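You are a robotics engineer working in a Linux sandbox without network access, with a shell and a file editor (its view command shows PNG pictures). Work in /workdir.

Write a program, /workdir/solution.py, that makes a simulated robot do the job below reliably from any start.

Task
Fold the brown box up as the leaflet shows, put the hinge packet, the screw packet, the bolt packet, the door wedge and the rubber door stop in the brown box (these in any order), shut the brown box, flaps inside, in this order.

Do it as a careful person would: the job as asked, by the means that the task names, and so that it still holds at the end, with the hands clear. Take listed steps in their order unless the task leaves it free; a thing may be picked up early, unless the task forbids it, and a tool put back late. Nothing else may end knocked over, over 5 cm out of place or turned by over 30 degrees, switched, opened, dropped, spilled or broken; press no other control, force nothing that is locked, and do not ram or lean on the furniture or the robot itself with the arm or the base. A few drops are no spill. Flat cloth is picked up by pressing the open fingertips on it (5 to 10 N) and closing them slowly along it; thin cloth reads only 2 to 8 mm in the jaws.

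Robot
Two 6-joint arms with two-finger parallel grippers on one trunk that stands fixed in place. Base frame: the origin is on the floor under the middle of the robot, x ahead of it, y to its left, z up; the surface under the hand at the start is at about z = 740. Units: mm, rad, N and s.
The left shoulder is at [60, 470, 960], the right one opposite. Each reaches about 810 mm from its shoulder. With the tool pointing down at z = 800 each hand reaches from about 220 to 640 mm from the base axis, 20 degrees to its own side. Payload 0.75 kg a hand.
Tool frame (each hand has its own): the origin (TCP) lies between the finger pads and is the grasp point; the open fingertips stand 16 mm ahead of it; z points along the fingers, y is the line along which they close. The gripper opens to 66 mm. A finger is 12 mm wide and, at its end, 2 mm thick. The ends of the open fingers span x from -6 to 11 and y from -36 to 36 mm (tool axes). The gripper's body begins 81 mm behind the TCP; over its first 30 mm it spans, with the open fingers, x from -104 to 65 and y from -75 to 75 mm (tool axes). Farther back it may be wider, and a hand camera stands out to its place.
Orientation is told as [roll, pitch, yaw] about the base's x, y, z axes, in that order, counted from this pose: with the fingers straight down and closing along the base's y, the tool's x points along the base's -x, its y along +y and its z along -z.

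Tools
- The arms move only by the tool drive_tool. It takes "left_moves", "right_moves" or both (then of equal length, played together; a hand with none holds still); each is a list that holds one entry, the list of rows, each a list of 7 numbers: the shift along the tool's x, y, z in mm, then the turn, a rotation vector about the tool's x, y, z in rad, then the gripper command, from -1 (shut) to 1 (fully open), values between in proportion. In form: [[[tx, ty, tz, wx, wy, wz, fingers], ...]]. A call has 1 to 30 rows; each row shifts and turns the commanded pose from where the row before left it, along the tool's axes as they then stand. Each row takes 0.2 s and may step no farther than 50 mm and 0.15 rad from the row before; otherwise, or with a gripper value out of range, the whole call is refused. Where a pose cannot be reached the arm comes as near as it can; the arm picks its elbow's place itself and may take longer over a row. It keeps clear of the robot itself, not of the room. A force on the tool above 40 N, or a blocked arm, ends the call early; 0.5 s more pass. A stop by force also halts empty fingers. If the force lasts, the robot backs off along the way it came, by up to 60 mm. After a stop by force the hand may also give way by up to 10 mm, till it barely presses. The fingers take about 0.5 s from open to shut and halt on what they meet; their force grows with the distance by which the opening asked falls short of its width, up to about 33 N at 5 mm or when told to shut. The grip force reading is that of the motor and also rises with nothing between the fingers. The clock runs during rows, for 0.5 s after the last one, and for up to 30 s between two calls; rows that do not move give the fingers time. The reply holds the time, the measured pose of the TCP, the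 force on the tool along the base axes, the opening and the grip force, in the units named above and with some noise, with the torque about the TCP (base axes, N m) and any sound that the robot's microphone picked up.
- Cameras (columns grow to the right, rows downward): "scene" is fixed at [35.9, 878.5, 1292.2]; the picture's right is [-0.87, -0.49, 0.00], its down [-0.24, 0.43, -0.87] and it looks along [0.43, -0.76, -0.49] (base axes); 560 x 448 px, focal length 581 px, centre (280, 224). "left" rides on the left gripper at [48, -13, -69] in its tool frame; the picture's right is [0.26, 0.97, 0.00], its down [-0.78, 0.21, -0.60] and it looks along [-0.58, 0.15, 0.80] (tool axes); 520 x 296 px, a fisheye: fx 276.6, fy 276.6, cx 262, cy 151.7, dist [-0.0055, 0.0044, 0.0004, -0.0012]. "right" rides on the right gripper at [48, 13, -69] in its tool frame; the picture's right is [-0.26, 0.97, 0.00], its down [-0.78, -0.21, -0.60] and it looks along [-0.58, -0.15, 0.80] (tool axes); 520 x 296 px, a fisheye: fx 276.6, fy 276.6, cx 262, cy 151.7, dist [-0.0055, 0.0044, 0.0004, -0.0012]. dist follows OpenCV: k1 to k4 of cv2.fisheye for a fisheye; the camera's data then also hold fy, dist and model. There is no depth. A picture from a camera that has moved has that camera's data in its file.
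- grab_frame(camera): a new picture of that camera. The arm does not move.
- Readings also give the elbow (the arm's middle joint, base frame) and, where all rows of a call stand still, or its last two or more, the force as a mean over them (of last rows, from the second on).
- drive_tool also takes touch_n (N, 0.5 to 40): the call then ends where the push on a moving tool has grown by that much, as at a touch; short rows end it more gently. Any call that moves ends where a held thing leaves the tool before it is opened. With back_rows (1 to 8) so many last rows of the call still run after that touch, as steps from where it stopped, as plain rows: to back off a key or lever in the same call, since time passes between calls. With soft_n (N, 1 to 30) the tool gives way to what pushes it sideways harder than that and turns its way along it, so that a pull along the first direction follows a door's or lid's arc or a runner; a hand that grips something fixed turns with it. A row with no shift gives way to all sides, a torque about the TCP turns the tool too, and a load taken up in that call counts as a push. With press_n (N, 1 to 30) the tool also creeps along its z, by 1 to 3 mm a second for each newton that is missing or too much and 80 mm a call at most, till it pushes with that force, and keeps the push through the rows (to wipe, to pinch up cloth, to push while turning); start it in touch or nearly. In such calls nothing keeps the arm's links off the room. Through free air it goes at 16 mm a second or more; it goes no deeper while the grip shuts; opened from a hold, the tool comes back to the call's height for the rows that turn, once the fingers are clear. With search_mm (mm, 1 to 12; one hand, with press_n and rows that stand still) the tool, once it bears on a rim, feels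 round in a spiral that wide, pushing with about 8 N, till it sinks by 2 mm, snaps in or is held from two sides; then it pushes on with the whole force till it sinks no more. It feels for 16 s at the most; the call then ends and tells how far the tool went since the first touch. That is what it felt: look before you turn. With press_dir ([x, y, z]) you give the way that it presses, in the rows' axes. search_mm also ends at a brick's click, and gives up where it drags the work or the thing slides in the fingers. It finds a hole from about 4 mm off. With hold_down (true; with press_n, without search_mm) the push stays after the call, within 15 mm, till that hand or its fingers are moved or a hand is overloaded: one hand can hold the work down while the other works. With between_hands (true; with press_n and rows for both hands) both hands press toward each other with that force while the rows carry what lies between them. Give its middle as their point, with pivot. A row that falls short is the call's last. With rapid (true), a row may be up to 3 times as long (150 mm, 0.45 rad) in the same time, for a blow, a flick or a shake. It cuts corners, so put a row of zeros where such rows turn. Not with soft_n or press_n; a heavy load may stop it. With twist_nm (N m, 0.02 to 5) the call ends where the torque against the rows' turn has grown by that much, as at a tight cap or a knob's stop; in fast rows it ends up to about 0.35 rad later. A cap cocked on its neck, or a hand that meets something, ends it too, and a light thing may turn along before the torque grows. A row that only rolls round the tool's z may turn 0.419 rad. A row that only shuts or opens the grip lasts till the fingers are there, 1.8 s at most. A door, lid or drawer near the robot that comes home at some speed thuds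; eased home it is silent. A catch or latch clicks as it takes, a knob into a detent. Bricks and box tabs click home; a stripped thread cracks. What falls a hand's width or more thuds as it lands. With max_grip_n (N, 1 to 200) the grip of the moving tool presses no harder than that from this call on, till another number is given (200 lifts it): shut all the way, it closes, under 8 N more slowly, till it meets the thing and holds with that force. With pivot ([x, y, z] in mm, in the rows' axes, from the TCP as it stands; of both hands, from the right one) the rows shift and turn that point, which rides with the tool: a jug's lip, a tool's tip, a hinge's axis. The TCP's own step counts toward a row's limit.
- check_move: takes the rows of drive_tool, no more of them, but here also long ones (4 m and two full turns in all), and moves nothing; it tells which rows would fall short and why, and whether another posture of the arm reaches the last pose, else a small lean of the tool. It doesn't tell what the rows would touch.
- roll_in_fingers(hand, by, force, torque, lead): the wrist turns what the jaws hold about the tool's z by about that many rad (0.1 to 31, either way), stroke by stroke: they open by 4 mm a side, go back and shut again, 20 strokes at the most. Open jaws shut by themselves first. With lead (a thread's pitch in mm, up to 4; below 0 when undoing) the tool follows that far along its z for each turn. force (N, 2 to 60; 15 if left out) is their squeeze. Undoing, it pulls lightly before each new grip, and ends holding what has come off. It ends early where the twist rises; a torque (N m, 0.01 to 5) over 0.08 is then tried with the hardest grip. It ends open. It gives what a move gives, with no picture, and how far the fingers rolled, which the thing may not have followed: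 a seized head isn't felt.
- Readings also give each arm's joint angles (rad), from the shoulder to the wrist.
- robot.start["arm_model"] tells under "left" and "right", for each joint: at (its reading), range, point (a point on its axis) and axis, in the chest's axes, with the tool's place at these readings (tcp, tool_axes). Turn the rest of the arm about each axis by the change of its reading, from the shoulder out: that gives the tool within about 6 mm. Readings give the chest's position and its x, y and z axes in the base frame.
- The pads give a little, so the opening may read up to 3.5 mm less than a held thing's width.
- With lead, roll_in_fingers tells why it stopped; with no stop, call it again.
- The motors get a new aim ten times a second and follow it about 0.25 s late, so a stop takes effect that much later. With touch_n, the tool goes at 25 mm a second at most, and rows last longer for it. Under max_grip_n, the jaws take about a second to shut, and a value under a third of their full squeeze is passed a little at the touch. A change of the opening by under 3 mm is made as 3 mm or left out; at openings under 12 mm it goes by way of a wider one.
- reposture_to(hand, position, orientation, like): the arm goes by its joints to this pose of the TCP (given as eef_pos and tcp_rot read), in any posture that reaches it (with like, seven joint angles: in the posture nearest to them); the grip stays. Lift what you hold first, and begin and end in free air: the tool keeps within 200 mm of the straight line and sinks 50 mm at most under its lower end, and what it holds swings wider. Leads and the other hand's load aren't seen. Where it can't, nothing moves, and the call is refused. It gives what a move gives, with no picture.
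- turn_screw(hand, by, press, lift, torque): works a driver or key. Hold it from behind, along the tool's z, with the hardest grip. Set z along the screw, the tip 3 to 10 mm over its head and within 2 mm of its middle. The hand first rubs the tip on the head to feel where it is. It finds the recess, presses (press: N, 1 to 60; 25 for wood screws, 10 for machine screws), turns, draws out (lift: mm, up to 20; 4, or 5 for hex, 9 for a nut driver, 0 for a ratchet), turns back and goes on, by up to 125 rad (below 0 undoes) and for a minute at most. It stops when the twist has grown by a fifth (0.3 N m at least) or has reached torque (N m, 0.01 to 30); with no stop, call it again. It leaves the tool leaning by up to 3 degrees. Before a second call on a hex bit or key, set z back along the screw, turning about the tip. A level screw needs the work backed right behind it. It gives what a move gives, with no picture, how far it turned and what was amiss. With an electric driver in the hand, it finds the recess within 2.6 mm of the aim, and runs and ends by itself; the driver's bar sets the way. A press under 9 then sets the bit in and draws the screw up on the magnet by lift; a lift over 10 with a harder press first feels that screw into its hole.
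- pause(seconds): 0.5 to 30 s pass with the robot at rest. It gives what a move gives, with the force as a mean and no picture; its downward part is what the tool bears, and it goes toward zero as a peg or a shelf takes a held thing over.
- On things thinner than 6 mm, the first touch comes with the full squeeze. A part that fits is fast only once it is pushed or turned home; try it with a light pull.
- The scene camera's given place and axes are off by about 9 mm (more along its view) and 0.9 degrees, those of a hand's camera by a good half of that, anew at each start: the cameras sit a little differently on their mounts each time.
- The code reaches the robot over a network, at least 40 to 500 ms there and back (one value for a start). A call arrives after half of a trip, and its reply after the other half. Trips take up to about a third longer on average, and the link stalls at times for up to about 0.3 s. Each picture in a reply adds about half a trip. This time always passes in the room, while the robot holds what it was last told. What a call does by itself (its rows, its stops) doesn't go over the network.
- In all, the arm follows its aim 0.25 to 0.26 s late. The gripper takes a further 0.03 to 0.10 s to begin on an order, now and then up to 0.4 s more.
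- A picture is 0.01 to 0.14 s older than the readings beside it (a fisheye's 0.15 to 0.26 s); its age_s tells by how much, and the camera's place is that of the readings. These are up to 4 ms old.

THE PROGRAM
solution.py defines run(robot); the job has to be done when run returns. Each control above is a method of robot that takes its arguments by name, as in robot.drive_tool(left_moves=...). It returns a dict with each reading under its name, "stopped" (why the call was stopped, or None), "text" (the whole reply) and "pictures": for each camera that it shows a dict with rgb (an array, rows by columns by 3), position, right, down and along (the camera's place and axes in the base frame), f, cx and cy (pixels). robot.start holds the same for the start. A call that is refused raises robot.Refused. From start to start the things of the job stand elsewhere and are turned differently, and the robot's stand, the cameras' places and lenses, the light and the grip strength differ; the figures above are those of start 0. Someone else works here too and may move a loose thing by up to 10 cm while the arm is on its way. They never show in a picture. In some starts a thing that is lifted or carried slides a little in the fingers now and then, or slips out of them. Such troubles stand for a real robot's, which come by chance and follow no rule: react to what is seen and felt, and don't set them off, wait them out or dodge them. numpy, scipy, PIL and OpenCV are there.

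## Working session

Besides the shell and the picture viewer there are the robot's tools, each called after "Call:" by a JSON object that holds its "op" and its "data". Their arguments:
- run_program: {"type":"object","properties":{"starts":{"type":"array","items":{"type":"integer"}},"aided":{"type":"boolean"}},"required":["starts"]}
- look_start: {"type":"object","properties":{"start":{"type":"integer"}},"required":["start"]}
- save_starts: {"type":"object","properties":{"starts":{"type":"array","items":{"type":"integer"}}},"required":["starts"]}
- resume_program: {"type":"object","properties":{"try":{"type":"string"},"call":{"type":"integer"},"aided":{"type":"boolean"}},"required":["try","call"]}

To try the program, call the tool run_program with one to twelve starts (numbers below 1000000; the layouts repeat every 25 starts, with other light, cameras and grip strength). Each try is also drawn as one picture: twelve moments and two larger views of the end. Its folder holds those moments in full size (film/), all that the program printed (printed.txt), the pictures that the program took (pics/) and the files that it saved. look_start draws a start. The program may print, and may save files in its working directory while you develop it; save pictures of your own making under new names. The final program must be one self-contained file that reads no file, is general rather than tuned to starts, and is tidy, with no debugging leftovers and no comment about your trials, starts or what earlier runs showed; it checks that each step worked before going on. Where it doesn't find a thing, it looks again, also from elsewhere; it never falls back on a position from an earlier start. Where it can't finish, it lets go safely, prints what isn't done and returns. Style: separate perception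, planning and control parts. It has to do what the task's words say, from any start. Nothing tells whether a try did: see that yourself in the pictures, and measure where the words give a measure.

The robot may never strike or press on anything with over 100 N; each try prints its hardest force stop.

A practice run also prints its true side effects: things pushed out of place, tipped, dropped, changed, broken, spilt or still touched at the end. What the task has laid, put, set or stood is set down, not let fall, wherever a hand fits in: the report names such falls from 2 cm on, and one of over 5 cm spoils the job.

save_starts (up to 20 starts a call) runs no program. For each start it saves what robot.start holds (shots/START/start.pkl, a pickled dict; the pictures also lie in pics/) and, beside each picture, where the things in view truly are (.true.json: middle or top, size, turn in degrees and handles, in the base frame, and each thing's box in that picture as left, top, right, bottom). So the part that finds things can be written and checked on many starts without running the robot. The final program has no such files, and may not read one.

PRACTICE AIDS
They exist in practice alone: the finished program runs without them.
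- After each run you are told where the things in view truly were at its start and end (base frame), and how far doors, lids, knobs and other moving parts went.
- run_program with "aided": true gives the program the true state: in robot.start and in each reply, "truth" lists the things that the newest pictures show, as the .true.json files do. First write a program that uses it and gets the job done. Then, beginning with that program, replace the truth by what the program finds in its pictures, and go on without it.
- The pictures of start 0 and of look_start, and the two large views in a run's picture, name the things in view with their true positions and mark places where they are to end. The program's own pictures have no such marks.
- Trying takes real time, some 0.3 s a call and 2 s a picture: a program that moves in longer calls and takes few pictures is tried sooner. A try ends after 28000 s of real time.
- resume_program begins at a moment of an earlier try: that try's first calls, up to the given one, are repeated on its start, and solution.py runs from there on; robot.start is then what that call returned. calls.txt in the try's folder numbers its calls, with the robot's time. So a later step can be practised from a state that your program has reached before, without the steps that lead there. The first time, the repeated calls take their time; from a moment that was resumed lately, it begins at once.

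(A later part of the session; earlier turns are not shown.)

```bash
cd /workdir; cat src/h_job.py
```

```text
# ======================================================================================
# The job
# ======================================================================================

# Where the box stands for each kind of work: x, and y toward the shoulder of the hand on its front wall's side.
AT_FRONT, FOR_BACK_EARS, AT_BACK, FOR_PACKING, FOR_SHUTTING = (395, 60), (382, -25), (395, -25), (385, 5), (400, 5)

# Where each fitting goes in the box: how far toward the robot, how far to its right, and the turn of its length.
PLACES = {'door wedge': (-26, 47, 0), 'rubber door stop': (56, 35, 90),
          'hinge packet': (-54, -19, 90), 'bolt packet': (1, -19, 90), 'screw packet': (55, -27, 90)}

# Spots that the hand cameras look at in search of the fittings: x, y toward the hand's side, and how the fingers close.
SURVEY = ((380, 360, Y), (540, 360, X), (420, 480, Y), (620, 280, X), (300, 360, Y), (660, 280, Y), (500, 320, X),
          (340, 0, Y), (500, 560, Y), (500, 40, Y), (300, 440, Y), (700, 400, Y), (450, 280, -X), (540, 120, X), (330, 120, Y))


class Job:
    """The steps of the task. Each looks at what it has done and tries again where that falls short."""

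    def __init__(self, robot):
        self.rig = Rig(robot)
        self._box = None
        self.near = 1                   # the sign of the box's side that faces the robot
        self.holder = None              # the hand that holds the box still
        self.fittings = {}              # those that are still to be packed, as last seen
        self.placed = {}                # those that the fingers have set down in the box, with their poses in its frame
        self.packed = {}                # likewise those that have then been found to lie well

    @property
    def box(self):
        return self._box

    @box.setter
    def box(self, box):
        self._box, self.rig.obstacle = box, room_taken(box)

    @property
    def front(self):
        """The hand on the front wall's side."""
        return self.rig.hands[self.near < 0]

    @property
    def back(self):
        return self.rig.hands[self.near > 0]

    def other(self, hand):
        return self.rig.hands[hand is self.rig.left]

    def angle(self, hinge):
        return self.box.angles.get(hinge, 0.0)

    def expect(self, angles):
        self.box = Box(self.box.pose, {**self.box.angles, **angles})

    def station(self, place):
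        return Pose.on_table(place[0], place[1] * self.near, 90 + 90 * self.near)

    # ---- Moving about

    def rise(self, hand, height):
        lift = height - hand.goal.point[2]
        if lift > 0:
            inward = unit((hand.arm.shoulder - hand.goal.point) * (1, 1, 0)) * max(0, hand.arm.stretch(tool_of(hand.goal)) - 550)
            hand.play(hand.script().by(UP * min(lift, 45)).by(UP * max(0, lift - 45) + inward))

    def park(self, hand):
        rest = vec(340, 400 * hand.arm.side, 970)
        if np.linalg.norm(hand.goal.point - rest) > 1:
            self.rise(hand, TABLE + 70)
            hand.play(Script(BASE, rest, DOWN))

    def use(self, hand):
        """Get the other hand out of the way, unless it holds the box."""
        if self.other(hand) is not self.holder:
            self.park(self.other(hand))
        return hand

    def let_go(self, hand):
        """Stop pushing, open the fingers and back off along them."""
        script = hand.script().by(UP * 2, force=0 * UP, rows=3).to(rows=2)
        cramped = hand is self.holder or self.packed
        script.to(opening=np.clip(hand.reading('width') + 12, 36, OPEN) if cramped else OPEN, rows=3)
        hand.play(script.by(UP * 8, pace=0.2).by(unit(UP - script.last.axes[:, 2]) * 60).call())
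        hand.carrying = 0.0
        if hand is self.holder:
            self.holder = None

    def release(self):
        if self.holder:
            self.let_go(self.holder)

    def hold(self, hand, script):
        self.use(hand)
        self.holder = hand
        hand.play(script)

    def recover(self):
        """After a mishap: both hands off the work and out of the way."""
        for hand in self.rig.hands:
            hand.queue = []
            tip = hand.tool.outward(TIP)
            if tip[2] < max(TABLE + 70, headroom(self.rig.obstacle, tip)) or hand is self.holder:
                self.let_go(hand)
        self.holder = None
        for hand in self.rig.hands:
            self.park(hand)

    def attempt(self, act, what, recheck=None):
        """Try an action; after a mishap `recheck` finds out how things stand."""
        try:
            act()
        except Trouble as trouble:
            print(f'{what}: {trouble}')
            self.recover()
            if recheck:
                recheck()

    def until(self, done, act, tries, what, recheck=None):
        """Repeat an action till its aim is reached."""
        for _ in range(tries):
            if done():
                return
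            self.attempt(act, what, recheck)
        if not done():
            raise Trouble(what + ' did not succeed')

    def fold(self, hand, hinge, least, act, tries):
        """Work on a crease till it stays at an angle; `least` gives that angle for each try, the last for all further."""
        aims = list(np.atleast_1d(least))

        def next_try():
            if len(aims) > 1:
                aims.pop(0)
            act()

        def recheck():
            middle = Shape(self.box.angles).places[hinge].outward(PANELS[hinge].outline).mean(0)
            self.look(hand, middle * (0.6, 0.8, 0), PANELS[hinge].outward, [between(hinge, -40 * ('ear' in hinge), 110)])

        self.until(lambda: self.angle(hinge) > aims[0], next_try, tries, 'folding the ' + hinge, recheck)

    # ---- Seeing the box

    def view(self, hand, frame, target, axes, distance, both_rolls=True):
        self.use(hand)
        hand.play(plan_look(hand.arm, frame, vec(*target), axes, distance, hand.joints[5] / 2, both_rolls))
        view = hand.view()
        if self.holder and self.holder is not hand:
            view.hide(self.holder.tool, self.holder.reading('width'))
        return view

    def look(self, hand, target, closing=X, doubts=(), along=-UP):
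        """Find the box and the angles in doubt; look from farther off if it is not where it should be.

        A hand that leans has its camera on the lower side, from where heights show best.
        """
        for distance, shift in ((280, 24), (360, 48), (420, 130)):
            axes = tool_axes(along, closing)
            view = self.view(hand, self.box.pose, target, rolled(axes) if axes[2, 0] > 0.2 else axes, distance, abs(axes[2, 0]) < 0.2)
            fit = locate_box(view, self.box, doubts, shift)
            if fit.support > 0.7 and fit.count > 25:
                self.box = fit.box
                return view
            closing = np.cross(UP, closing)
        raise Trouble('the box is not to be seen')

    def calibrate(self):
        """Find the blank, and by looking at it from many sides how both arms misread their poses."""
        self.rig.together({hand: Script(BASE, (340, 400 * hand.arm.side, 970), DOWN) for hand in self.rig.hands})
        calibration = Calibration([hand.arm for hand in self.rig.hands])
        for hand in self.rig.hands:
            for x, y in ((350, 30), (400, 120), (400, -60)):
                view = self.view(hand, BASE, (x, y * hand.arm.side, TABLE), DOWN, 400)
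                fit = track_flat_blank(view, calibration.blank, 56) if calibration.blank else None
                if not fit or fit.support < 0.75:
                    fit = find_flat_blank(view)
                if fit.support > 0.75 and fit.count > 60:
                    calibration.add(view, fit)
                    break
            else:
                raise Trouble('the flat box is not to be seen')
            for count, script in enumerate(plan_calibration(hand.arm, calibration.blank, 8)):
                hand.adopt()
                hand.play(script)
                view = hand.view()
                fit = track_flat_blank(view, calibration.blank, 42 if count < 4 else 21)
                if fit.support > 0.75 and fit.count > 35:
                    calibration.add(view, fit)
            calibration.add_fingertips(hand.arm)
            hand.adopt()
        self.box = Box(calibration.blank, {})
        self.near = 1 if abs(self.box.pose.yaw) > 90 else -1

    # ---- Folding

    def arrange(self, place, hand, plan=lambda box: None):
        """Drag the box to a station, or as near to it as lets a plan be carried out, unless it stands well."""
        def works(pose):
            return is_possible(plan, Box(pose, self.box.angles))

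        spots = {shift: self.station((place[0] + shift, place[1])) for shift in range(-30, 37, 6)}
        for _ in range(3):
            off = spots[0].inverse().then(self.box.pose)
            at_station = abs(off.origin[0]) < 32 and abs(off.origin[1]) < 22 and abs(off.yaw) < 6
            if at_station and works(self.box.pose):
                return
            good = {shift for shift, spot in spots.items() if works(spot)}
            if at_station and not good:
                return
            self.release()
            best = min(list(spots)[1:-1], key=lambda shift: abs(shift) - 100 * (shift in good)
                       - 30 * len(good & {shift - 6, shift + 6}))
            for dragger in (hand, self.other(hand)):
                try:
                    script = plan_drag(dragger.arm, self.box, spots[best])
                    break
                except OutOfReach:
                    continue
            else:
                return
            self.use(dragger).play(script)
            self.box = Box(spots[best], self.box.angles)
            self.look(hand, (0, -30 if hand is self.front else 110, 0))

    def stroke(self, hand, flap, angle, peak):
        """One stroke on a flap that lies on the table or leans over it; returns how far it was bent."""
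        pinch = plan_pinch(hand.arm, self.box.pose, flap, angle, peak)
        self.use(hand).play(pinch)
        stand = stand_for(flap, angle)
        if angle < 33:
            stand = np.clip(hand.reading('width') + 0.5 - reach_of(flap, angle), stand - 7, stand + 5)
        hand.play(add_stroke(hand.script(self.box.pose), flap, angle, stand, peak))
        return sum(crease_stroke(flap.length, angle, stand, peak), [])[-1][1]

    def crease(self, hand, hinge, along, peak, place=None):
        """A stroke on a flap, with the box at a station if one is given, and a look at the result."""
        flap = flap_of(hinge, along)
        if place:
            self.arrange(place, hand, lambda box: plan_pinch(hand.arm, box.pose, flap, max(0, self.angle(hinge)), peak))
        angle = max(0, self.angle(hinge))
        rest = max(angle, rest_after(self.stroke(hand, flap, angle, peak)))
        self.expect({hinge: rest})
        self.look(hand, flap.hinge, flap.outward, [between(hinge, max(0, angle - 10), rest + 15)],
                  -UP - flap.outward * 0.3 * (rest < 55))

    def crease_first_side(self):
        """Work on whichever side can be reached where the blank lies."""
        for side in sorted((self.near, -self.near), key=lambda side: -round(self.angle(sided('side', side)) / 10)):
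            for hand, along in sorted(((self.front, -60), (self.back, 60)), key=lambda choice: np.linalg.norm(
                    self.box.pose.outward(Y * choice[1]) - choice[0].arm.shoulder)):
                try:
                    return self.crease(hand, sided('side', side), along, 160)
                except OutOfReach:
                    continue
        raise OutOfReach('no side of the blank can be reached')

    def raise_sides(self):
        hand, helper = self.front, self.back
        sides = [sided('side', side) for side in (self.near, -self.near)]

        def overbend(name):
            """The ears meet the flat walls on the way and are left splayed."""
            def plan(box):
                return plan_overbend(hand.arm, box.pose, flap_of(name, -30), self.angle(name))

            self.arrange(AT_FRONT, hand, plan)
            if not self.holder:
                self.hold(helper, plan_hold(helper.arm, self.box.pose, 150, Y * 0.4))
                self.look(hand, (0, -40, 0))
            hand.play(plan(self.box))
            ears = [name.replace('side', ear) for ear in ('front ear', 'back ear')]
            self.expect({name: 87, **dict.fromkeys(ears, self.angle(ears[0]) - 15)})
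            options = [{**side, **dict.fromkeys(ears, ear)} for side in between(name, 70, 100) for ear in (-15, -28, -40)]
            self.look(hand, (0, -40, 0), doubts=[options])
            if self.angle(name) < 82:
                self.look(hand, flap_of(name, -30).hinge * 0.8, Y, [options])

        self.until(lambda: max(map(self.angle, sides)) > 60, self.crease_first_side, 12, 'raising a side',
                   lambda: self.look(hand, (0, 0, 0), doubts=[between(name, 0, 80) for name in sides]))
        for name in sides:
            self.fold(hand, name, 60, lambda: self.crease(hand, name, -60, 160, AT_FRONT), 12)
        for name in sides:
            self.fold(hand, name, (82, 80, 77), lambda: overbend(name), 4)
        self.release()

    def fold_ears(self, end):
        """The two ears at the back (1) or at the front (-1)."""
        hand, place = (self.back, FOR_BACK_EARS) if end > 0 else (self.front, AT_FRONT)
        helper = self.other(hand)

        def fold(side, name):
            self.arrange(place, hand, lambda box: plan_ear(hand.arm, box, side, end, 168))
            if not self.holder:
                self.hold(helper, plan_hold(helper.arm, self.box.pose, -35 if end > 0 else 150, -Y * 0.4 * end))
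                self.look(hand, (0, 80 * end, 10))
            hand.play(plan_ear(hand.arm, self.box, side, end, 168))
            self.expect({name: 86})
            self.look(hand, (0, 80 * end, 10), doubts=[between(name, -40, 115)])

        for side in (self.near, -self.near):
            name = sided('back ear' if end > 0 else 'front ear', side)
            self.fold(hand, name, (78, 78, 72), lambda: fold(side, name), 5)
        self.release()

    def roll_front_wall(self):
        hand, helper = self.front, self.back
        hinges = ('front wall', 'wall top', 'inner wall')
        rolled_up = dict(zip(hinges, (90, 87, 93)))

        def folds():
            return self.angle('wall top') + self.angle('inner wall')

        def look_at_top():
            options = [dict(zip(hinges, (0, total * 0.8, total * 0.2))) for total in range(0, 76, 3)]
            self.look(hand, (0, -140, 0), X, [options], -UP + Y * 0.3)

        def crease():
            flap = flap_of('wall top', 0)
            self.arrange(AT_FRONT, hand, lambda box: plan_pinch(hand.arm, box.pose, flap, 0, 130))
            self.stroke(hand, flap, max(0, folds()), 130)
            look_at_top()

        def look_at_wall(lean=0.0):
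            options = [dict(zip(hinges, (wall, total * share, total * (1 - share)))) for wall in range(0, 61, 10)
< truncated lines 327-431 >
...ss it is in one of the other states."""
            lid = lid_under(self.box.pose.inward(back.tool.outward(TIP)))
            held = [{'back wall': 90, 'lid': lid, 'lid flap': flap} for flap in range(40, 81, 5)]
            self.expect(held[4])
            view = self.view(front, self.box.pose, (0, -60, 30), from_the_front(35), 280, both_rolls=False)
            fit = locate_box(view, self.box, [held + list(others)], 24)
            if fit.support > 0.7:
                self.box = fit.box
            if bent() < 168:
                self.expect({'back wall': 90, 'lid': lid_under(self.box.pose.inward(back.tool.outward(TIP)))})

        def tuck():
            """From the nearly shut lid: guide the flap in, push the lid home, and see whether it stays there."""
            front.play(plan_tuck(front.arm, self.box))
            lid = self.angle('lid')
            self.rig.together({front: follow_flap(front.script(self.box.pose), self.box, lid, lid + 12),
                               back: push_lid(back.script(self.box.pose), NEARLY_SHUT, NEARLY_SHUT + 12, 4)})
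            end = NEARLY_SHUT + 12 if back.miss[2] > 8 else 181
            front.play(front.script(self.box.pose).by((0, -12, 4), force=0 * UP, pace=0.3).by((0, -50, 40)))
            if end > 180:
                back.play(push_lid(back.script(self.box.pose), NEARLY_SHUT + 12, end, 8).to(rows=2))
            back.play(push_lid(back.script(self.box.pose).to(force=0 * UP), end, NEARLY_SHUT, 1.5))
            look_at_flap(*tucked)

        def close():
            self.arrange(FOR_SHUTTING, front)
            if self.angle('lid') > 22:
                leaning = 92 + self.angle('lid')
                self.hold(front, plan_fence(front.arm, self.box))
                back.play(plan_raise_bent_lid(back.arm, self.box, leaning))
                front.play(front.script(self.box.pose).by((0, -50, 10)).to((0, -150, 130)))
            else:
                leaning = 124
                self.steady()
                back.play(plan_raise_lid(back.arm, self.box, leaning))
                self.release()
                front.play(Script(self.box.pose, (0, -150, 130), from_the_front(45)))
            back.play(push_lid(back.script(self.box.pose), leaning, NEARLY_SHUT, 3))
            self.holder = back
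            look_at_flap()
            for _ in range(3):
                if bent() < 168:
                    tuck()
            back.play(back.script().by(UP * 70, force=0 * UP))
            self.holder = None
            look()

        def press():
            self.use(front).play(plan_press(front.arm, self.box.pose, vec(0, -55, 55), 12))
            look()

        self.look_at_lid()
        self.until(lambda: bent() > 173, lambda: press() if bent() > 162 else close(), 5, 'shutting the lid', look)

    # ---- The fittings

    def hand_for(self, fitting):
        return min(self.rig.hands, key=lambda hand: np.linalg.norm(fitting.pose.origin - hand.arm.shoulder))

    def sight(self, view, name):
        """A fitting as it lies on the table, on the floor of the box or on another one in there."""
        fitting = find_fitting(view, name, TABLE + CARD)
        if fitting or self.angle('front wall') < 80:
            return fitting
        inside = (find_fitting(view, name, floor, name in self.placed) for floor in (TABLE + CARD, TABLE + 22))
        return next((each for each in inside if each and self.is_inside(each)), None)

    def survey(self, names):
        """Look over the table till the named fittings are found."""
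        missing = set(names)
        for name in names:
            self.fittings.pop(name, None)
        for x, y, closing in SURVEY:
            for hand in self.rig.hands:
                if any((name in PACKETS) == (hand is self.rig.left) for name in missing) or (missing and y < 200):
                    view = self.view(hand, BASE, (x, y * hand.arm.side, TABLE), tool_axes(-UP, closing), 380)
                    for name in list(missing):
                        fitting = self.sight(view, name)
                        if fitting:
                            self.fittings[name] = fitting
                            missing.remove(name)
        if missing:
            raise Trouble('not to be seen: ' + ', '.join(sorted(missing)))

    def examine(self, name):
        """Take a close look at a fitting, and look for it anew if it has gone."""
        for _ in range(3):
            if name not in self.fittings:
                self.survey([name])
            known = self.fittings.pop(name)
            hand = self.hand_for(known)
            for distance in (170, 300):
                view = self.view(hand, BASE, known.pose.origin + UP * 10, tool_axes(-UP, known.pose.axes[:, 1]), distance)
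                fitting = self.sight(view, name)
                if fitting:
                    self.fittings[name] = fitting
                    if np.linalg.norm(fitting.pose.origin - known.pose.origin) < 40:
                        return fitting
                    break
        raise Trouble(f'the {name} is not to be seen from close by')

    def others(self, name):
        """The corners of all other fittings."""
        return ([fitting.corners for fitting in self.fittings.values() if fitting.name != name]
                + [self.box.pose.outward(fitting.corners) for fitting in self.packed.values()])

    def is_inside(self, fitting):
        x, y, _ = self.box.pose.inward(fitting.corners).T
        return np.abs(x).max() < SIDE_X + 4 and -END_Y < y.min() and y.max() < END_Y + 2

    def lies_well(self, fitting):
        """Whether a fitting is on the floor of the box, clear of where the lid's flap and wings come down."""
        x, y, z = self.box.pose.inward(fitting.corners).T
        return np.abs(x).max() < 90 and -66 < y.min() and y.max() < 75 and z.min() < 10

    def set_down(self, hand, script, careful=True):
        """Carry what the hand holds to where a script ends, and let go of it if it is at the right height."""
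        self.rise(hand, script.goals[-1].point[2] + 36)
        hand.play(script)
        if hand.reading('width') < hand.carrying - 9:
            raise Slipped('the fitting is no longer in the fingers')
        if careful and hand.miss[2] > 12:
            raise Trouble('the fitting has landed on something')
        opening, hand.carrying = min(OPEN, hand.carrying + 9), 0.0
        hand.play(hand.script().to(opening=opening, rows=3).by(UP * 25, pace=0.4).by(UP * 50))

    def transfer(self, fitting, targets, height, lean):
        """Pick a fitting up and set it down in one of the target poses."""
        name, hand = fitting.name, self.hand_for(fitting)
        obstacles = self.others(name) + (walls_of(self.box) if self.is_inside(fitting) else [])
        move = plan_transfer(hand.arm, fitting, targets, obstacles, height, lean)
        hand.play(move.pick)
        if hand.miss[2] > 7:
            raise Trouble('a finger has landed on something')
        hand.play(hand.script().grip())
        if abs(hand.reading('width') - move.width + 2) > 6:
            raise Trouble(f'the {name} is not in the fingers')
        hand.carrying = move.width
        try:
            self.set_down(hand, move.place)
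        except Slipped:
            self.fittings[name] = fitting._replace(pose=Pose(vec(*hand.tool.origin[:2], TABLE), fitting.pose.axes))
            raise
        except Trouble:
            self.set_down(hand, move.put_back, careful=False)
            raise
        self.fittings[name] = fitting._replace(pose=move.target)

    def slide(self, fitting, shift):
        self.hand_for(fitting).play(plan_draw(self.hand_for(fitting).arm, fitting, shift))
        self.fittings[fitting.name] = fitting._replace(pose=Pose(fitting.pose.origin + shift, fitting.pose.axes))

    def draw_near(self, fitting):
        """Slide a fitting that cannot be taken where it lies toward the middle of the hand's reach."""
        way = unit((vec(400, 430 * self.hand_for(fitting).arm.side, 0) - fitting.pose.origin) * (1, 1, 0))
        obstacles = self.others(fitting.name) + [footprint(self.box)]
        shifts = [turn(UP, angle) @ way * length for length in (110, 70) for angle in (0, 20, -20, 40, -40)]

        def room(shift):
            swept = np.vstack([fitting.corners + shift / 3, fitting.corners + shift])
            return min(20, *(gap(swept, obstacle) for obstacle in obstacles))

        self.slide(fitting, max(shifts, key=room))
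        self.examine(fitting.name)

    def work_zone(self):
        """Where the blank and the hands will be during the folding."""
        flat = [self.box.pose] + [self.station(place) for place in (AT_FRONT, AT_BACK)]
        return np.vstack([*(footprint(Box(pose, {})) for pose in flat),
                          self.station(AT_FRONT).outward([(-20, -215, 0), (20, -215, 0)])])

    def set_aside(self, fitting, zone):
        """Move a fitting to a free spot outside a zone, from where it is easily packed."""
        side, others = self.hand_for(fitting).arm.side, self.others(fitting.name)
        spots = [Pose.on_table(x, y * side, yaw) for x in range(300, 541, 20) for y in range(320, 541, 20)
                 for yaw in ((90, -90) if fitting.name in PACKETS else (0, 180))]

        def cost(spot):
            corners = fitting._replace(pose=spot).corners
            room = min(gap(corners, zone) - 10, *(gap(corners, other) for other in others))
            return 30 * max(0, 40 - room) + np.linalg.norm(spot.origin - fitting.pose.origin)

        try:
            self.transfer(fitting, sorted(spots, key=cost)[:2], 62 if self.is_inside(fitting) else 40, 40)
        except OutOfReach:
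            self.draw_near(fitting)

    def places_for(self, fitting, pose):
        """Both ways for a fitting to lie in the box: at its own place, or as near to it as the others leave room."""
        def place(x, y, yaw):
            return Pose(vec(x * self.near, 3 + y * self.near, 2 * CARD), turn(UP, yaw))

        def cost(spot):
            corners = fitting._replace(pose=place(*spot)).corners
            beyond = max(np.abs(corners[:, 0]).max() - 88, np.abs(corners[:, 1] - 2).max() - 64)
            room = min((gap(corners, other.corners) for other in self.packed.values()), default=9)
            return 50 * (max(0, beyond) + max(0, 5 - room)) + np.linalg.norm(np.subtract(spot, own) * (1, 1, 0.2))

        own = PLACES[fitting.name]
        spots = [(x, y, yaw) for x in range(-72, 73, 6) for y in range(-48, 49, 6) for yaw in (0, 90)]
        x, y, yaw = own if cost(own) < 250 else min(spots, key=cost)
        return [pose.then(place(x, y, yaw + flip)) for flip in (0, 180)]

    def plan_packing(self, fitting, pose):
        return plan_transfer(self.hand_for(fitting).arm, fitting, self.places_for(fitting, pose), [], 62, 15)

    def clear_table(self):
        """Move the fittings that are in the way of the folding, or that could not be packed from where they lie."""
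        zone, tries = self.work_zone(), dict.fromkeys(STANCES, 0)

        def is_ready(name):
            fitting = self.fittings.get(name)
            if not fitting or gap(fitting.corners, zone) < 28:
                return False
            return tries[name] > 2 or is_possible(self.plan_packing, fitting, self.station((FOR_PACKING[0] - 18, FOR_PACKING[1])))

        def move(name):
            tries[name] += 1
            self.set_aside(self.examine(name), zone)

        self.survey(list(STANCES))
        for name in sorted(STANCES, key=lambda name: -gap(self.fittings[name].corners, zone)):
            self.until(lambda: is_ready(name), lambda: move(name), 8, f'moving the {name} aside')
        self.look(self.front, (0, 0, 0))

    def pack(self):
        tries = dict.fromkeys(PLACES, 0)

        def note(fitting):
            """Count a fitting as packed if it lies well, or is at least inside and cannot be set right."""
            self.packed.pop(fitting.name, None)
            self.fittings[fitting.name] = fitting
            if self.lies_well(fitting) or (tries[fitting.name] > 5 and self.is_inside(fitting)):
                self.packed[fitting.name] = in_box_frame(self.fittings.pop(fitting.name))

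        def find(name):
            """Where a fitting is. One that is seen nowhere else lies where the fingers felt it land in the box."""
            try:
                return self.examine(name)
            except Trouble:
                if name not in self.placed:
                    raise
                print(f'the {name} cannot be made out where it was set down in the box')
                return self.placed[name]._replace(pose=self.box.pose.then(self.placed[name].pose))

        def in_box_frame(fitting):
            return fitting._replace(pose=self.box.pose.inverse().then(fitting.pose))

        def put_next():
            name = min((name for name in PLACES if name not in self.packed), key=lambda name: tries[name] // 4)
            tries[name] += 1
            known = self.fittings.get(name)
            self.arrange(FOR_PACKING, self.front, lambda box: known and self.plan_packing(known, box.pose))
            fitting = find(name)
            note(fitting)
            if name in self.packed:
                return
            places = self.places_for(fitting, self.box.pose)
            self.placed.pop(name, None)
            try:
                self.transfer(fitting, places, 62, 15)
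                self.placed[name] = in_box_frame(self.fittings[name])
            except OutOfReach:
                if not self.is_inside(fitting):
                    return self.set_aside(fitting, footprint(self.box))
                self.slide(fitting, (places[0].origin - fitting.pose.origin) * (1, 1, 0))
            view = self.look(self.hand_for(fitting), (0, 0, 15), Y)
            for seen in filter(None, [self.sight(view, each) for each in (name, *self.packed)]):
                note(seen)

        self.until(lambda: len(self.packed) == len(PLACES), put_next, 22, 'packing the fittings', self.look_at_lid)

    def steps(self):
        return [('find the box', self.calibrate),
                ('make room for folding', self.clear_table),
                ('raise the sides', self.raise_sides),
                ('fold the back ears in', lambda: self.fold_ears(1)),
                ('fold the front ears in', lambda: self.fold_ears(-1)),
                ('roll the front wall', self.roll_front_wall),
                ('fold the wings and the flap of the lid', self.fold_lid_flaps),
                ('raise the back wall and the lid', self.raise_back_wall),
                ('put the fittings in the box', self.pack),
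                ('shut the box', self.shut)]


def run(robot):
    job = Job(robot)
    steps = job.steps()
    try:
        while steps:
            steps[0][1]()
            steps.pop(0)
    except (Trouble, robot.Refused) as trouble:
        print(f'Stopped: {trouble}. Not done: ' + '; '.join(name for name, _ in steps))
    job.recover()
```

```bash
cd /workdir; cat dev/h3.py; for s in 52 60 64; do echo ==== $s; grep -nE "^==|^[a-z].*: |FAILED" runs/078_start$s/out.txt | cut -c1-170; done
```

```text
# ---------------- dev harness
import pickle as _pk, base64 as _b64, time as _time, traceback as _tb, zlib as _zl
np.set_printoptions(precision=1,suppress=True,linewidth=200)
_S=dict(n=0,log=[],states={},T={},last=None,rows=0)
_OUT=open('out.txt','w',buffering=1); import builtins as _bi
def print(*a): _bi.print(*a,file=_OUT)
def _short(n): return ''.join(w[0] for w in n.split()).replace('lf','fl') if ' ' in n else n
def _truebox(things):
    A=[];B=[];ang={};yaw=None
    for t in things:
        n=t['name'].replace('brown box ','')
        if t['name']=='brown box': A.append((0,0));B.append(t['centre'][:2]); yaw=t['yaw']; tilt=t['tilt']
        if n in PANELS and 'now' in t: ang[n]=t['now']
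    return (Pose.on_table(*B[0],yaw) if B else None),ang
class _Robot:
    def __init__(s,r): s.r=r; s.start=r.start; s.Refused=r.Refused
    def drive_tool(s,**k):
        if _time.time()-_S.setdefault('t0',_time.time())>3800: raise RuntimeError('too long')
        r=s.r.drive_tool(**k); _S['n']+=1; _S['rows']+=len((k.get('left_moves') or k['right_moves'])[0]); _S['t']=r['t']
        if r['stopped'] or r.get('heard'): print('   !',_S['n'],str(r['stopped'])[:110],r.get('heard'))
        if r.get('truth'): _S['truth']=r['truth']
        _S['log'].append(('d',_S['n'],{**{a:b for a,b in r.items() if a not in('pictures','text','truth')},'opt':{a:b for a,b in k.items() if 'moves' not in a},'st':{h.name:(tuple(h.goal),h.heading.copy(),h.bias.copy(),h.push_gain,h.arm.errors.copy()) for h in _S['job'].rig.hands if h.name+'_moves' in k}}))
        if _S.get('k') in SPY:
            T=s.r.grab_frame(camera='scene').get('truth') or []; _S['n']+=1; b=[t for t in T if t['name']=='brown box']
            _S['log'].append(('s',_S['n'],' '.join(['%.0f,%.0f,%.0f y%.0f t%.0f'%(*t['centre'],t['yaw'],t['tilt']) for t in b]+['%s%.1f'%(_short(t['name'][10:]),t['now']) for t in T if 'now' in t and t['name'][10:] in SPY[_S['k']]])))
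        return r
    def grab_frame(s,**k):
        r=s.r.grab_frame(**k); _S['n']+=1; _S['truth']=r.get('truth') or []; return r
    def __getattr__(s,a):
        _S['n']+=1; return getattr(s.r,a)
_loc=locate_box
def locate_box(view,box,doubts,shift):
    t=_time.process_time(); f=_loc(view,box,doubts,shift); D=doubts; doubts={h for o in doubts for h in o[0]}; tb,ang=_truebox(_S['truth']); e=''
    if tb: d=tb.origin[:2]-f.box.pose.origin[:2]; e='d%s %.0f'%(d.round(),wrap(tb.yaw-f.box.pose.yaw))
    A=' '.join('%s%s %.0f/%s'%('*'*(n in doubts),_short(n),f.box.angles.get(n,0),'%.0f'%ang[n] if n in ang else '?') for n in NAMES if n in doubts or (n in ang and abs(ang[n]-f.box.angles.get(n,0))>3.5))
    print(_S['n'],view.arm.name[0],'%.0f,%.0f,%.0f'%(*f.box.pose.origin[:2],f.box.pose.yaw),e,'s%.2f/%d'%(f.support,f.count),A)
    _S['log'].append(('l',_S['n'],dict(pic=view.lens,arm=view.arm.name,errors=view.arm.errors.copy(),mount=tuple(view.arm.mount),box=(tuple(box.pose),box.angles),doubts=D,w=view.opening,clear=view.clear>0,shift=shift,truth=_S['truth'],fit=(tuple(f.box.pose),f.box.angles))))
    if CHEAT and tb:
        bad={n:ang[n] for n in ang if abs(ang[n]-f.box.angles.get(n,0))>7}
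        if bad: f=f._replace(box=Box(f.box.pose,{**f.box.angles,**bad}))
        if np.linalg.norm(d)>14: f=f._replace(box=Box(tb,f.box.angles))
        f=f._replace(support=1,count=99)
    return f
_ff=find_fitting
def find_fitting(view,name,floor,on_card=False):
    f=_ff(view,name,floor,on_card); T={t['name']:t for t in _S['truth']}.get(name)
    if f: print(_S['n'],name[:6],'%.0f,%.0f,%.0f'%(*f.pose.origin[:2],f.pose.yaw),*((T['centre'][:2]-f.pose.origin[:2],round((T['yaw']-f.pose.yaw+90)%180-90)) if T else ()),'' if f.stance is STANCES[name][0] else 'SIDE',round(DEBUG[-1],2))
    _S['log'].append(('f',_S['n'],dict(pic=view.lens,arm=view.arm.name,errors=view.arm.errors.copy(),mount=tuple(view.arm.mount),name=name,floor=floor,truth=_S['truth'])))
    return f
def _plain(x):
    if isinstance(x,Fitting): return ('F',x.name,[s is x.stance for s in STANCES[x.name]].index(True),tuple(x.pose))
    return x
def _dump(job):
    return _pk.dumps(dict(box=job.box and (tuple(job.box.pose),job.box.angles),near=job.near,holder=job.holder and job.holder.name,fit={k:_plain(v) for k,v in job.fittings.items()},packed={k:_plain(v) for k,v in job.packed.items()},clicks=job.rig.clicks,
      reply={k:v for k,v in job.rig.reply.items() if k not in('pictures','truth')},
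      hands={h.name:(h.arm.errors,tuple(h.arm.mount),tuple(h.command),tuple(h.goal),(h.heading,h.bias,h.push_gain)) for h in job.rig.hands}))
def _load(robot,b):
    d=_pk.loads(b); robot.start={**robot.start,**d['reply']}
    class R: start={**robot.start,'pictures':{h:dict(position=[0,0,0],right=X,down=Y,along=UP) for h in('left','right')}}
    job=Job(R); job.rig.robot=robot
    job.box=Box(Pose(*d['box'][0]),d['box'][1]); job.near=d['near']; job.holder=d['holder'] and getattr(job.rig,d['holder']); job.packed={k:Fitting(k,STANCES[k][v[2]],Pose(*v[3])) for k,v in dict(d['packed']).items()}; job.rig.clicks=d['clicks']
    job.fittings={k:Fitting(k,STANCES[k][v[2]],Pose(*v[3])) for k,v in d['fit'].items()}
    for h in job.rig.hands:
        e,m,c,g,l=d['hands'][h.name]; h.arm.errors=e; h.arm.mount=Pose(*m); h.command=Pose(*c); h.goal=Goal(*g); h.heading,h.bias,h.push_gain=l
    return job
_look=Job.look
def _look2(job,*a,**k):
    v=_look(job,*a,**k); _S['states'][1000+_S['n']]=(_S['n'],_dump(job),_S['k']); return v
Job.look=_look2
def run(robot):
    robot=_Robot(robot); t0=_time.time(); print('start',_time.strftime('%H:%M:%S'))
    if STATE: job=_load(robot,_b64.b64decode(STATE[2])); k0=STATE[0]; _S['n']=STATE[1]
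    else: job=Job(robot); k0=0
    _S['job']=job; vary(job,robot)
    try:
        for k,(name,step) in list(enumerate(job.steps()))[k0:UPTO]:
            _S['k']=k; _S['states'][k]=(_S['n'],_dump(job),k); print('==',k,name,'call',_S['n'],'t',_S.get('t'),'real',round(_time.time()-t0),'cpu',round(_time.process_time()))
            if k not in SKIP: step()
        _S['states'][k+1]=(_S['n'],_dump(job),k+1)
        job.recover()
        print('== end call',_S['n'],'t',_S.get('t'),'real',round(_time.time()-t0),'cpu',round(_time.process_time()),'rows',_S['rows'])
    except Exception as e:
        print('FAILED',_S['n'],repr(e)); print(''.join(_tb.format_tb(e.__traceback__)[-3:]) if not isinstance(e,Trouble) else '')
        for c in ('scene','left','right'): robot.grab_frame(camera=c)
    _pk.dump((_S['log'],_S['states']),open('log.pkl','wb'))
    _OUT.close()
def vary(job,robot): pass
def force_retries(job,robot):
    m=int(robot.start['left_eef_pos'][0])%4; print('mode',m); pt=plan_tuck; ff=follow_flap; c=[0]
    def tuck(arm,box):
        global TUCKED
        c[0]+=1; TUCKED=(72 if m==0 else 88) if c[0]==1 and m<2 else 108
        if c[0]==2 and m==1: raise Trouble('forced')
        return pt(arm,box)
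    globals()['plan_tuck']=tuck
SPY={}; LIDS=('back wall','lid','lid flap','left lid wing','right lid wing'); WALLS=('front wall','wall top','inner wall')
==== 52
2:== 0 find the box call 0 t None real 0 cpu 1
3:== 1 make room for folding call 38 t 133.5 real 480 cpu 73
10:moving the bolt packet aside: the bolt packet is not in the fingers
15:== 2 raise the sides call 94 t 249.4 real 665 cpu 79
30:== 3 fold the back ears in call 209 t 511.3 real 1132 cpu 103
35:== 4 fold the front ears in call 235 t 601.2 real 1312 cpu 111
40:== 5 roll the front wall call 259 t 690.6 real 1506 cpu 121
50:== 6 fold the wings and the flap of the lid call 324 t 868.8 real 1870 cpu 137
61:== 7 raise the back wall and the lid call 417 t 1100.9 real 2300 cpu 156
65:== 8 put the fittings in the box call 436 t 1161.3 real 2431 cpu 162
82:packing the fittings: the fitting has landed on something
85:packing the fittings: the fitting has landed on something
89:packing the fittings: the fitting has landed on something
92:packing the fittings: the fitting has landed on something
95:packing the fittings: the fitting has landed on something
98:packing the fittings: the fitting has landed on something
101:packing the fittings: the fitting has landed on something
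104:packing the fittings: the fitting has landed on something
108:packing the fittings: the fitting has landed on something
111:packing the fittings: the fitting has landed on something
114:packing the fittings: the fitting has landed on something
117:packing the fittings: the fitting has landed on something
120:packing the fittings: the fitting has landed on something
123:packing the fittings: the fitting has landed on something
125:FAILED 777 RuntimeError('too long')
==== 60
2:== 0 find the box call 0 t None real 0 cpu 2
3:== 1 make room for folding call 38 t 124.0 real 493 cpu 75
13:== 2 raise the sides call 86 t 228.0 real 662 cpu 81
25:== 3 fold the back ears in call 177 t 438.2 real 1032 cpu 104
30:== 4 fold the front ears in call 204 t 526.3 real 1183 cpu 112
35:== 5 roll the front wall call 228 t 610.4 real 1352 cpu 121
44:== 6 fold the wings and the flap of the lid call 291 t 780.5 real 1714 cpu 137
56:== 7 raise the back wall and the lid call 392 t 1013.2 real 2149 cpu 155
61:== 8 put the fittings in the box call 421 t 1094.2 real 2314 cpu 165
66:packing the fittings: the rubber door stop is not in the fingers
88:== 9 shut the box call 498 t 1255.2 real 2605 cpu 178
96:shutting the lid: stopped in row 1 (left hand): the force on the tool passed its limit at 43 N (the readings are from after the stop); the commanded pose is now the me
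99:shutting the lid: stopped in row 12 (left hand): the force on the tool passed its limit at 45 N (the readings are from after the stop); the commanded pose is now the m
102:shutting the lid: stopped in row 13 (left hand): the force on the tool passed its limit at 45 N (the readings are from after the stop); the commanded pose is now the 
105:shutting the lid: stopped in row 13 (left hand): the force on the tool passed its limit at 43 N (the readings are from after the stop); the commanded pose is now the 
107:FAILED 562 Trouble('shutting the lid did not succeed')
==== 64
2:== 0 find the box call 0 t None real 0 cpu 1
3:== 1 make room for folding call 38 t 142.9 real 498 cpu 74
13:== 2 raise the sides call 80 t 241.1 real 649 cpu 79
29:== 3 fold the back ears in call 203 t 557.0 real 1186 cpu 104
34:== 4 fold the front ears in call 230 t 653.5 real 1382 cpu 112
39:== 5 roll the front wall call 256 t 749.4 real 1574 cpu 121
71:FAILED 565 Trouble('rolling the front wall till its tabs click home did not succeed')
```

```bash
cd /workdir; sed -n 322,436p src/h_job.py
```

```text
            self.stroke(hand, flap, max(0, folds()), 130)
            look_at_top()

        def look_at_wall(lean=0.0):
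            options = [dict(zip(hinges, (wall, total * share, total * (1 - share)))) for wall in range(0, 61, 10)
                       for total, share in ((20, 0.8), (40, 0.8), (55, 0.7), (70, 0.7), (85, 0.6), (100, 0.5), (115, 0.45))
                       if total > 50 or not wall]
            self.look(hand, (0, -70 - 80 * lean, 25), X, [[rolled_up] + options], -UP + Y * lean)

        def lock():
            width = 23
            for _ in range(3):
                self.use(hand).play(rock_wall(hand.script(self.box.pose), width))
                width = hand.reading('width')
                if width > 31:
                    raise Trouble('the inner wall has jammed between the fingers')
                if width < 11:
                    break
            hand.play(leave_wall(hand.script(self.box.pose)))
            self.expect(rolled_up)
            look_at_wall()

        def is_lying():
            return self.angle('front wall') < 15

        def roll():
            if is_lying() and folds() < 45:
                crease()
            self.arrange(AT_FRONT, hand, lambda box: plan_roll(hand.arm, box.pose, 25))
            self.hold(helper, plan_hold(helper.arm, self.box.pose, 35, Y * 0.6, 36))
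            self.look(hand, (0, -130, 0))
            if is_lying():
                hand.play(plan_crimp(hand.arm, self.box.pose, folds()))
                self.expect(dict(zip(hinges, (27, 50, 20))))
                look_at_wall(0.5)
            if is_lying():
                raise Trouble('the front wall has not come up')
            hand.play(plan_roll(hand.arm, self.box.pose, self.angle('front wall')))
            for _ in range(3):
                if hand.miss[2] > 4:
                    hand.play(hand.script().to(force=hand.goal.force - 4 * UP).to())
            hand.play(take_wall(hand.script(self.box.pose)))
            self.release()
            lock()

        def seat():
            self.use(hand).play(plan_press(hand.arm, self.box.pose, vec(0, -78, 52), 18))
            look_at_wall()

        def lock_again():
            hand.play(plan_straddle(hand.arm, self.box.pose))
            lock()

        remedies = cycle((seat, seat, lock_again))
        for _ in range(2):
            self.attempt(crease, 'creasing the top of the front wall', look_at_top)
        self.until(lambda: self.angle('front wall') > 80 and self.rig.clicks >= 2,
                   lambda: next(remedies)() if self.angle('front wall') > 80 else roll(), 12,
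                   'rolling the front wall till its tabs click home', look_at_wall)

    def fold_lid_flaps(self):
        for name, along, peak, least in ((sided('lid wing', self.near), 24, 175, (90, 90, 90, 90, 90, 90, 86)),
                                         (sided('lid wing', -self.near), 34, 175, (90, 90, 90, 90, 90, 90, 90, 90, 86)),
                                         ('lid flap', 0, 128, 58)):
            self.fold(self.back, name, least, lambda: self.crease(self.back, name, along, peak, AT_BACK), 12)

    def steady(self):
        self.hold(self.front, plan_steady(self.front.arm, self.box, self.near))

    def look_at_lid(self):
        """With the lid anywhere between lying and upright."""
        options = [{'back wall': wall, 'lid': lid} for wall in range(0, 61, 5) for lid in range(0, wall + 1, 8)]
        self.look(self.front, (0, 60, 40), X, [options])

    def raise_back_wall(self):
        def lift():
            self.arrange(FOR_SHUTTING, self.front, lambda box: plan_break_back_wall(self.back.arm, box, self.near))
            if not self.holder:
                self.steady()
                self.look(self.back, (0, 190, 0))
            self.back.play(plan_break_back_wall(self.back.arm, self.box, self.near))
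            self.expect({'back wall': 22})
            self.look(self.back, (0, 170, 40), doubts=[between('back wall', 0, 50)])

        def stand_up():
            if not self.holder:
                self.arrange(FOR_SHUTTING, self.front)
                self.steady()
            script = push_lid(plan_raise_lid(self.back.arm, self.box, 112).call(), 112, 45, 0)
            self.back.play(script.by(Y * 50).by(UP * 60))
            self.expect({'back wall': 38, 'lid': 6})
            self.release()
            self.look_at_lid()

        self.until(lambda: self.angle('back wall') > 14, lift, 4, 'lifting the lid', self.look_at_lid)
        self.until(lambda: self.angle('back wall') + self.angle('lid') > 33, stand_up, 3, 'raising the back wall', self.look_at_lid)

    def shut(self):
        front, back = self.front, self.back
        tucked = [{'back wall': 88, 'lid': lid, 'lid flap': 88} for lid in range(78, 97, 2)]

        def bent():
            return self.angle('back wall') + self.angle('lid')

        def look():
            ajar = [{'back wall': wall, 'lid': lid, 'lid flap': 55} for wall in (35, 45, 55, 70) for lid in range(wall - 35, wall + 11, 6)]
            self.look(front, (0, -60, 30), X, [tucked + ajar, between('lid flap', 20, 90)], back_ray(-62))

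        def look_at_flap(*others):
            """The lid lies against the finger that has pushed it, unless it is in one of the other states."""
            lid = lid_under(self.box.pose.inward(back.tool.outward(TIP)))
            held = [{'back wall': 90, 'lid': lid, 'lid flap': flap} for flap in range(40, 81, 5)]
            self.expect(held[4])
            view = self.view(front, self.box.pose, (0, -60, 30), from_the_front(35), 280, both_rolls=False)
            fit = locate_box(view, self.box, [held + list(others)], 24)
```

```bash
cd /workdir; sed -n 65,100p runs/078_start52/out.txt | cut -c1-200; echo; sed -n 61,108p runs/078_start60/out.txt | cut -c1-220; echo; sed -n 34,72p runs/078_start64/out.txt | cut -c1-220
```

```text
== 8 put the fittings in the box call 436 t 1161.3 real 2431 cpu 162
438 door w 447,-466,82 [ 1.6 -0.2] 0  0.5
450 r 395,5,-0 d[ 4. -1.] -1 s0.98/79 fle 86/90
450 door w 420,-32,-178 [ 3.8 -0.2] -4  0.7
452 rubber 375,-401,-107 [ 1.  -2.4] 15  0.59
463 r 395,5,-0 d[ 4. -1.] -1 s0.98/80 fle 86/90
463 rubber 339,-29,-90 [6.1 0.4] -4  0.51
463 door w 420,-31,-178 [ 4.3 -0.5] -4  0.79
466 hinge  541,418,90 [1.8 2.5] 0  0.4
477 l 393,4,-0 d[ 6. -0.] -1 s0.98/72 rfe 85/90
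477 rubber 339,-30,80 [5.6 1.4] 6  0.29
481 hinge  440,24,180 [4.3 1.2] 0  0.43
483 bolt p 300,438,89 [2.1 1.1] 0  0.32
496 l 394,4,-0 d[ 5. -0.] -1 s0.94/63 rfe 85/90
496 bolt p 352,25,-1 [8.2 1.4] 0  0.86
496 rubber 340,-30,-39 [5.3 1. ] -55  0.35
498 screw  659,266,-134 [3.7 1.4] -1  0.45
packing the fittings: the fitting has landed on something
517 r 396,2,-0 d[5. 0.] 0 s0.85/122 *bw 30/34 *lid 9/? fle 86/90
520 screw  659,264,-134 [3.5 3.4] 0  0.47
packing the fittings: the fitting has landed on something
538 r 396,1,-0 d[5. 1.] 0 s0.85/126 *bw 30/34 *lid 9/? fle 86/90
541 screw  658,261,-135 [3.2 2.9] 0  0.49
551 screw  537,318,89 [2.9 1.5] 1  0.5
packing the fittings: the fitting has landed on something
567 r 396,1,-0 d[5. 1.] 0 s0.84/127 *bw 29/34 *lid 10/? fle 86/90
570 screw  535,318,89 [3.  1.4] 1  0.51
packing the fittings: the fitting has landed on something
585 r 396,0,-0 d[5. 2.] 0 s0.82/128 *bw 28/34 *lid 11/? fle 86/90
588 screw  535,320,89 [3.6 1.4] 0  0.53
packing the fittings: the fitting has landed on something
602 r 396,1,-0 d[5. 1.] -1 s0.84/127 *bw 27/34 *lid 12/? fle 86/90
605 screw  535,321,89 [3.2 1.3] 0  0.5
packing the fittings: the fitting has landed on something
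619 r 396,-0,-0 d[6. 1.] -1 s0.85/127 *bw 27/34 *lid 12/? fle 86/90
622 screw  534,322,88 [3.2 0.7] 1  0.55

== 8 put the fittings in the box call 421 t 1094.2 real 2314 cpu 165
424 door w 299,-420,0 [-0.9 -0.2] 0  0.39
433 r 406,11,-179 d[-0.  1.] 1 s0.88/71 rfe 86/90 fle 85/90
433 door w 435,-39,1 [-0.8  1.9] 0  0.47
435 rubber 536,-400,81 [3.9 0.2] 46  0.38
packing the fittings: the rubber door stop is not in the fingers
442 l 405,11,-178 d[1. 1.] 0 s0.84/107 *bw 35/? *lid 8/5 rfe 86/90
445 rubber 558,-353,-70 [2. 4.] 16  0.47
447 rubber 559,-353,11 [1.  3.5] -65  0.48
456 r 406,11,-178 d[-0.  1.] 0 s0.88/71 rfe 86/90 fle 85/90
456 rubber 348,-25,170 [1.1 0.6] -43  0.35
456 door w 435,-39,1 [-1.4  1.7] 0  0.48
459 hinge  497,358,-90 [-1.3 -1.8] 0  0.57
470 l 406,11,-178 d[-0.  1.] 0 s0.97/71 rfe 86/90
470 hinge  465,27,92 [-2.3 -0.5] 0  0.45
470 door w 436,-38,2 [-1.9  1.2] 0  0.33
472 bolt p 381,424,177 [-1.7 -0. ] 0  0.56
484 l 406,10,-178 d[-0.  2.] 0 s0.97/72 rfe 86/90
484 bolt p 409,24,93 [-1.8 -0. ] -1  0.49
484 hinge  466,28,-88 [-2.9 -0.5] 0  0.49
484 door w 436,-38,1 [-2.1  1.4] 0  0.38
486 screw  263,321,-35 [-1.2  1.2] 1  0.56
498 l 407,9,-178 d[-1.  3.] 0 s0.97/74 rfe 86/90
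498 screw  353,27,93 [-1.4  0.7] -1  0.42
498 bolt p 409,23,93 [-2.1  0.9] -1  0.56
498 hinge  466,27,-88 [-3.1  0.1] 0  0.45
498 door w 437,-39,2 [-2.6  2.2] 0  0.32
== 9 shut the box call 498 t 1255.2 real 2605 cpu 178
500 l 405,11,-179 d[1. 1.] 1 s0.93/125 *bw 36/? *lid 7/5 rfe 86/90
510 l 407,18,-179 d[ 2. -5.] 1 s0.90/42 *bw 90/90 *lid 68/68 *fl 71/70
518 l 404,17,174 d[ 8. -6.] 7 s0.30/12 *bw 89/86 *lid 92/76 *fl 88/71
525 l 409,13,175 d[ 8. -6.] 6 s0.39/15 iw 92/89 *bw 89/86 *lid 91/79 *fl 88/89 rfe 86/90
532 l 410,29,174 d[ 11. -21.] 7 s0.25/9 iw 92/87 *bw 90/86 *lid 91/80 *fl 88/89 rfe 86/90
536 l 419,8,-179 d[ 2. -0.] 0 s0.92/84 iw 92/87 *bw 93/? *lid 72/80 *fl 64/89 rfe 86/90 fle 85/90
   ! 539 stopped in row 1 (left hand): the force on the tool passed its limit at 43 N (the readings are from after the  None
shutting the lid: stopped in row 1 (left hand): the force on the tool passed its limit at 43 N (the readings are from after the stop); the commanded pose is now the measured one
544 l 421,6,-179 d[-0.  1.] -0 s0.96/64 wt 88/95 iw 92/84 *bw 94/? *lid 72/80 *fl 68/89 rfe 86/90 fle 85/90
   ! 545 stopped in row 12 (left hand): the force on the tool passed its limit at 45 N (the readings are from after the None
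shutting the lid: stopped in row 12 (left hand): the force on the tool passed its limit at 45 N (the readings are from after the stop); the commanded pose is now the measured one
550 l 424,4,-179 d[1. 0.] 0 s0.98/64 wt 89/95 iw 92/84 *bw 94/? *lid 71/80 *fl 68/89 rfe 86/90 fle 85/90
   ! 551 stopped in row 13 (left hand): the force on the tool passed its limit at 45 N (the readings are from after the None
shutting the lid: stopped in row 13 (left hand): the force on the tool passed its limit at 45 N (the readings are from after the stop); the commanded pose is now the measured one
556 l 428,-2,-179 d[1. 1.] 0 s0.97/63 wt 89/95 iw 92/84 *bw 94/? *lid 71/80 *fl 68/89 rfe 86/90 fle 85/90
   ! 557 stopped in row 13 (left hand): the force on the tool passed its limit at 43 N (the readings are from after the None
shutting the lid: stopped in row 13 (left hand): the force on the tool passed its limit at 43 N (the readings are from after the stop); the commanded pose is now the measured one
562 l 432,-5,-179 d[0. 1.] -0 s0.97/63 wt 89/95 iw 92/84 *bw 95/? *lid 70/80 *fl 67/89 rfe 86/90 fle 85/90
FAILED 562 Trouble('shutting the lid did not succeed')


== 4 fold the front ears in call 230 t 653.5 real 1382 cpu 112
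237 l 392,62,-179 d[ 7. -3.] -1 s0.96/145 
243 l 393,65,-179 d[ 7. -5.] -1 s0.93/125 
249 l 393,66,-179 d[ 6. -4.] -1 s0.92/118 *rfe 87/87
255 l 392,66,-179 d[ 7. -4.] -1 s0.97/125 *fle 85/?
== 5 roll the front wall call 256 t 749.4 real 1574 cpu 121
267 l 392,66,-179 d[ 7. -4.] -1 s0.97/174 *fw -0/0 *wt 8/8 *iw 3/5
276 l 394,62,-179 d[ 7. -3.] -1 s0.98/177 *fw -3/0 *wt 21/11 *iw 7/12
285 l 396,55,-179 d[ 6. -4.] -1 s0.96/172 *fw -4/-0 *wt 32/12 *iw 12/25
290 l 399,61,-179 d[ 6. -5.] -1 s0.98/111 fw -4/0
300 l 398,59,-179 d[ 7. -3.] -1 s1.00/110 *fw 28/27 *wt 43/? *iw 20/?
   ! 306 stopped in row 11 (left hand): the held thing left the tool; the commanded pose is now the measured one None
   ! 307 stopped in row 1 (left hand): the held thing left the tool; the commanded pose is now the measured one None
320 l 402,58,-179 d[ 6. -4.] -1 s0.98/164 *fw 52/52 *wt 50/45 *iw 60/63
327 l 404,62,-179 d[ 7. -5.] -1 s0.97/80 iw 58/63
344 l 408,58,-179 d[ 7. -4.] -1 s0.97/171 *fw 52/52 *wt 52/46 *iw 59/65
350 l 411,61,-179 d[ 6. -4.] -1 s0.96/85 iw 57/65
366 l 414,54,-180 d[ 7. -3.] -0 s0.98/168 *fw 52/52 *wt 52/45 *iw 60/66
371 l 417,60,-180 d[ 6. -5.] -0 s0.96/91 iw 58/66
387 l 418,56,-180 d[ 7. -4.] -1 s0.98/169 *fw 53/52 *wt 53/46 *iw 59/67
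393 l 419,59,-180 d[ 7. -5.] -1 s0.95/84 iw 57/66
409 l 423,54,-180 d[ 6. -4.] -1 s0.98/169 *fw 52/52 *wt 52/45 *iw 60/67
414 l 425,57,-180 d[ 7. -4.] -1 s0.94/87 iw 59/67
430 l 427,52,180 d[ 6. -4.] -1 s0.98/165 *fw 52/52 *wt 53/45 *iw 60/67
436 l 428,55,180 d[ 7. -5.] -1 s0.96/80 iw 58/67
452 l 431,50,179 d[ 7. -4.] -0 s0.97/166 *fw 52/52 *wt 52/45 *iw 60/67
457 l 398,65,-180 d[ 7. -4.] -1 s0.97/145 wt 53/45 iw 60/67
463 l 400,67,-180 d[ 6. -4.] -0 s0.96/78 iw 58/67
478 l 401,63,-180 d[ 7. -3.] -1 s0.98/168 *fw 52/52 *wt 53/45 *iw 59/67
485 l 402,65,-180 d[ 7. -5.] -0 s0.96/80 iw 58/67
501 l 405,59,-180 d[ 7. -3.] -1 s0.98/167 *fw 52/52 *wt 52/45 *iw 60/67
506 l 408,65,-180 d[ 6. -4.] -0 s0.97/84 iw 59/67
522 l 409,60,180 d[ 6. -4.] -1 s0.98/164 *fw 53/52 *wt 53/45 *iw 59/67
528 l 410,63,180 d[ 7. -4.] -1 s0.96/82 iw 58/67
544 l 413,58,179 d[ 6. -3.] -1 s0.98/166 *fw 52/52 *wt 53/45 *iw 59/67
549 l 416,63,179 d[ 6. -4.] -1 s0.97/85 iw 58/67
565 l 417,56,179 d[ 7. -4.] -1 s0.97/161 *fw 52/52 *wt 52/45 *iw 59/67
FAILED 565 Trouble('rolling the front wall till its tabs click home did not succeed')
```

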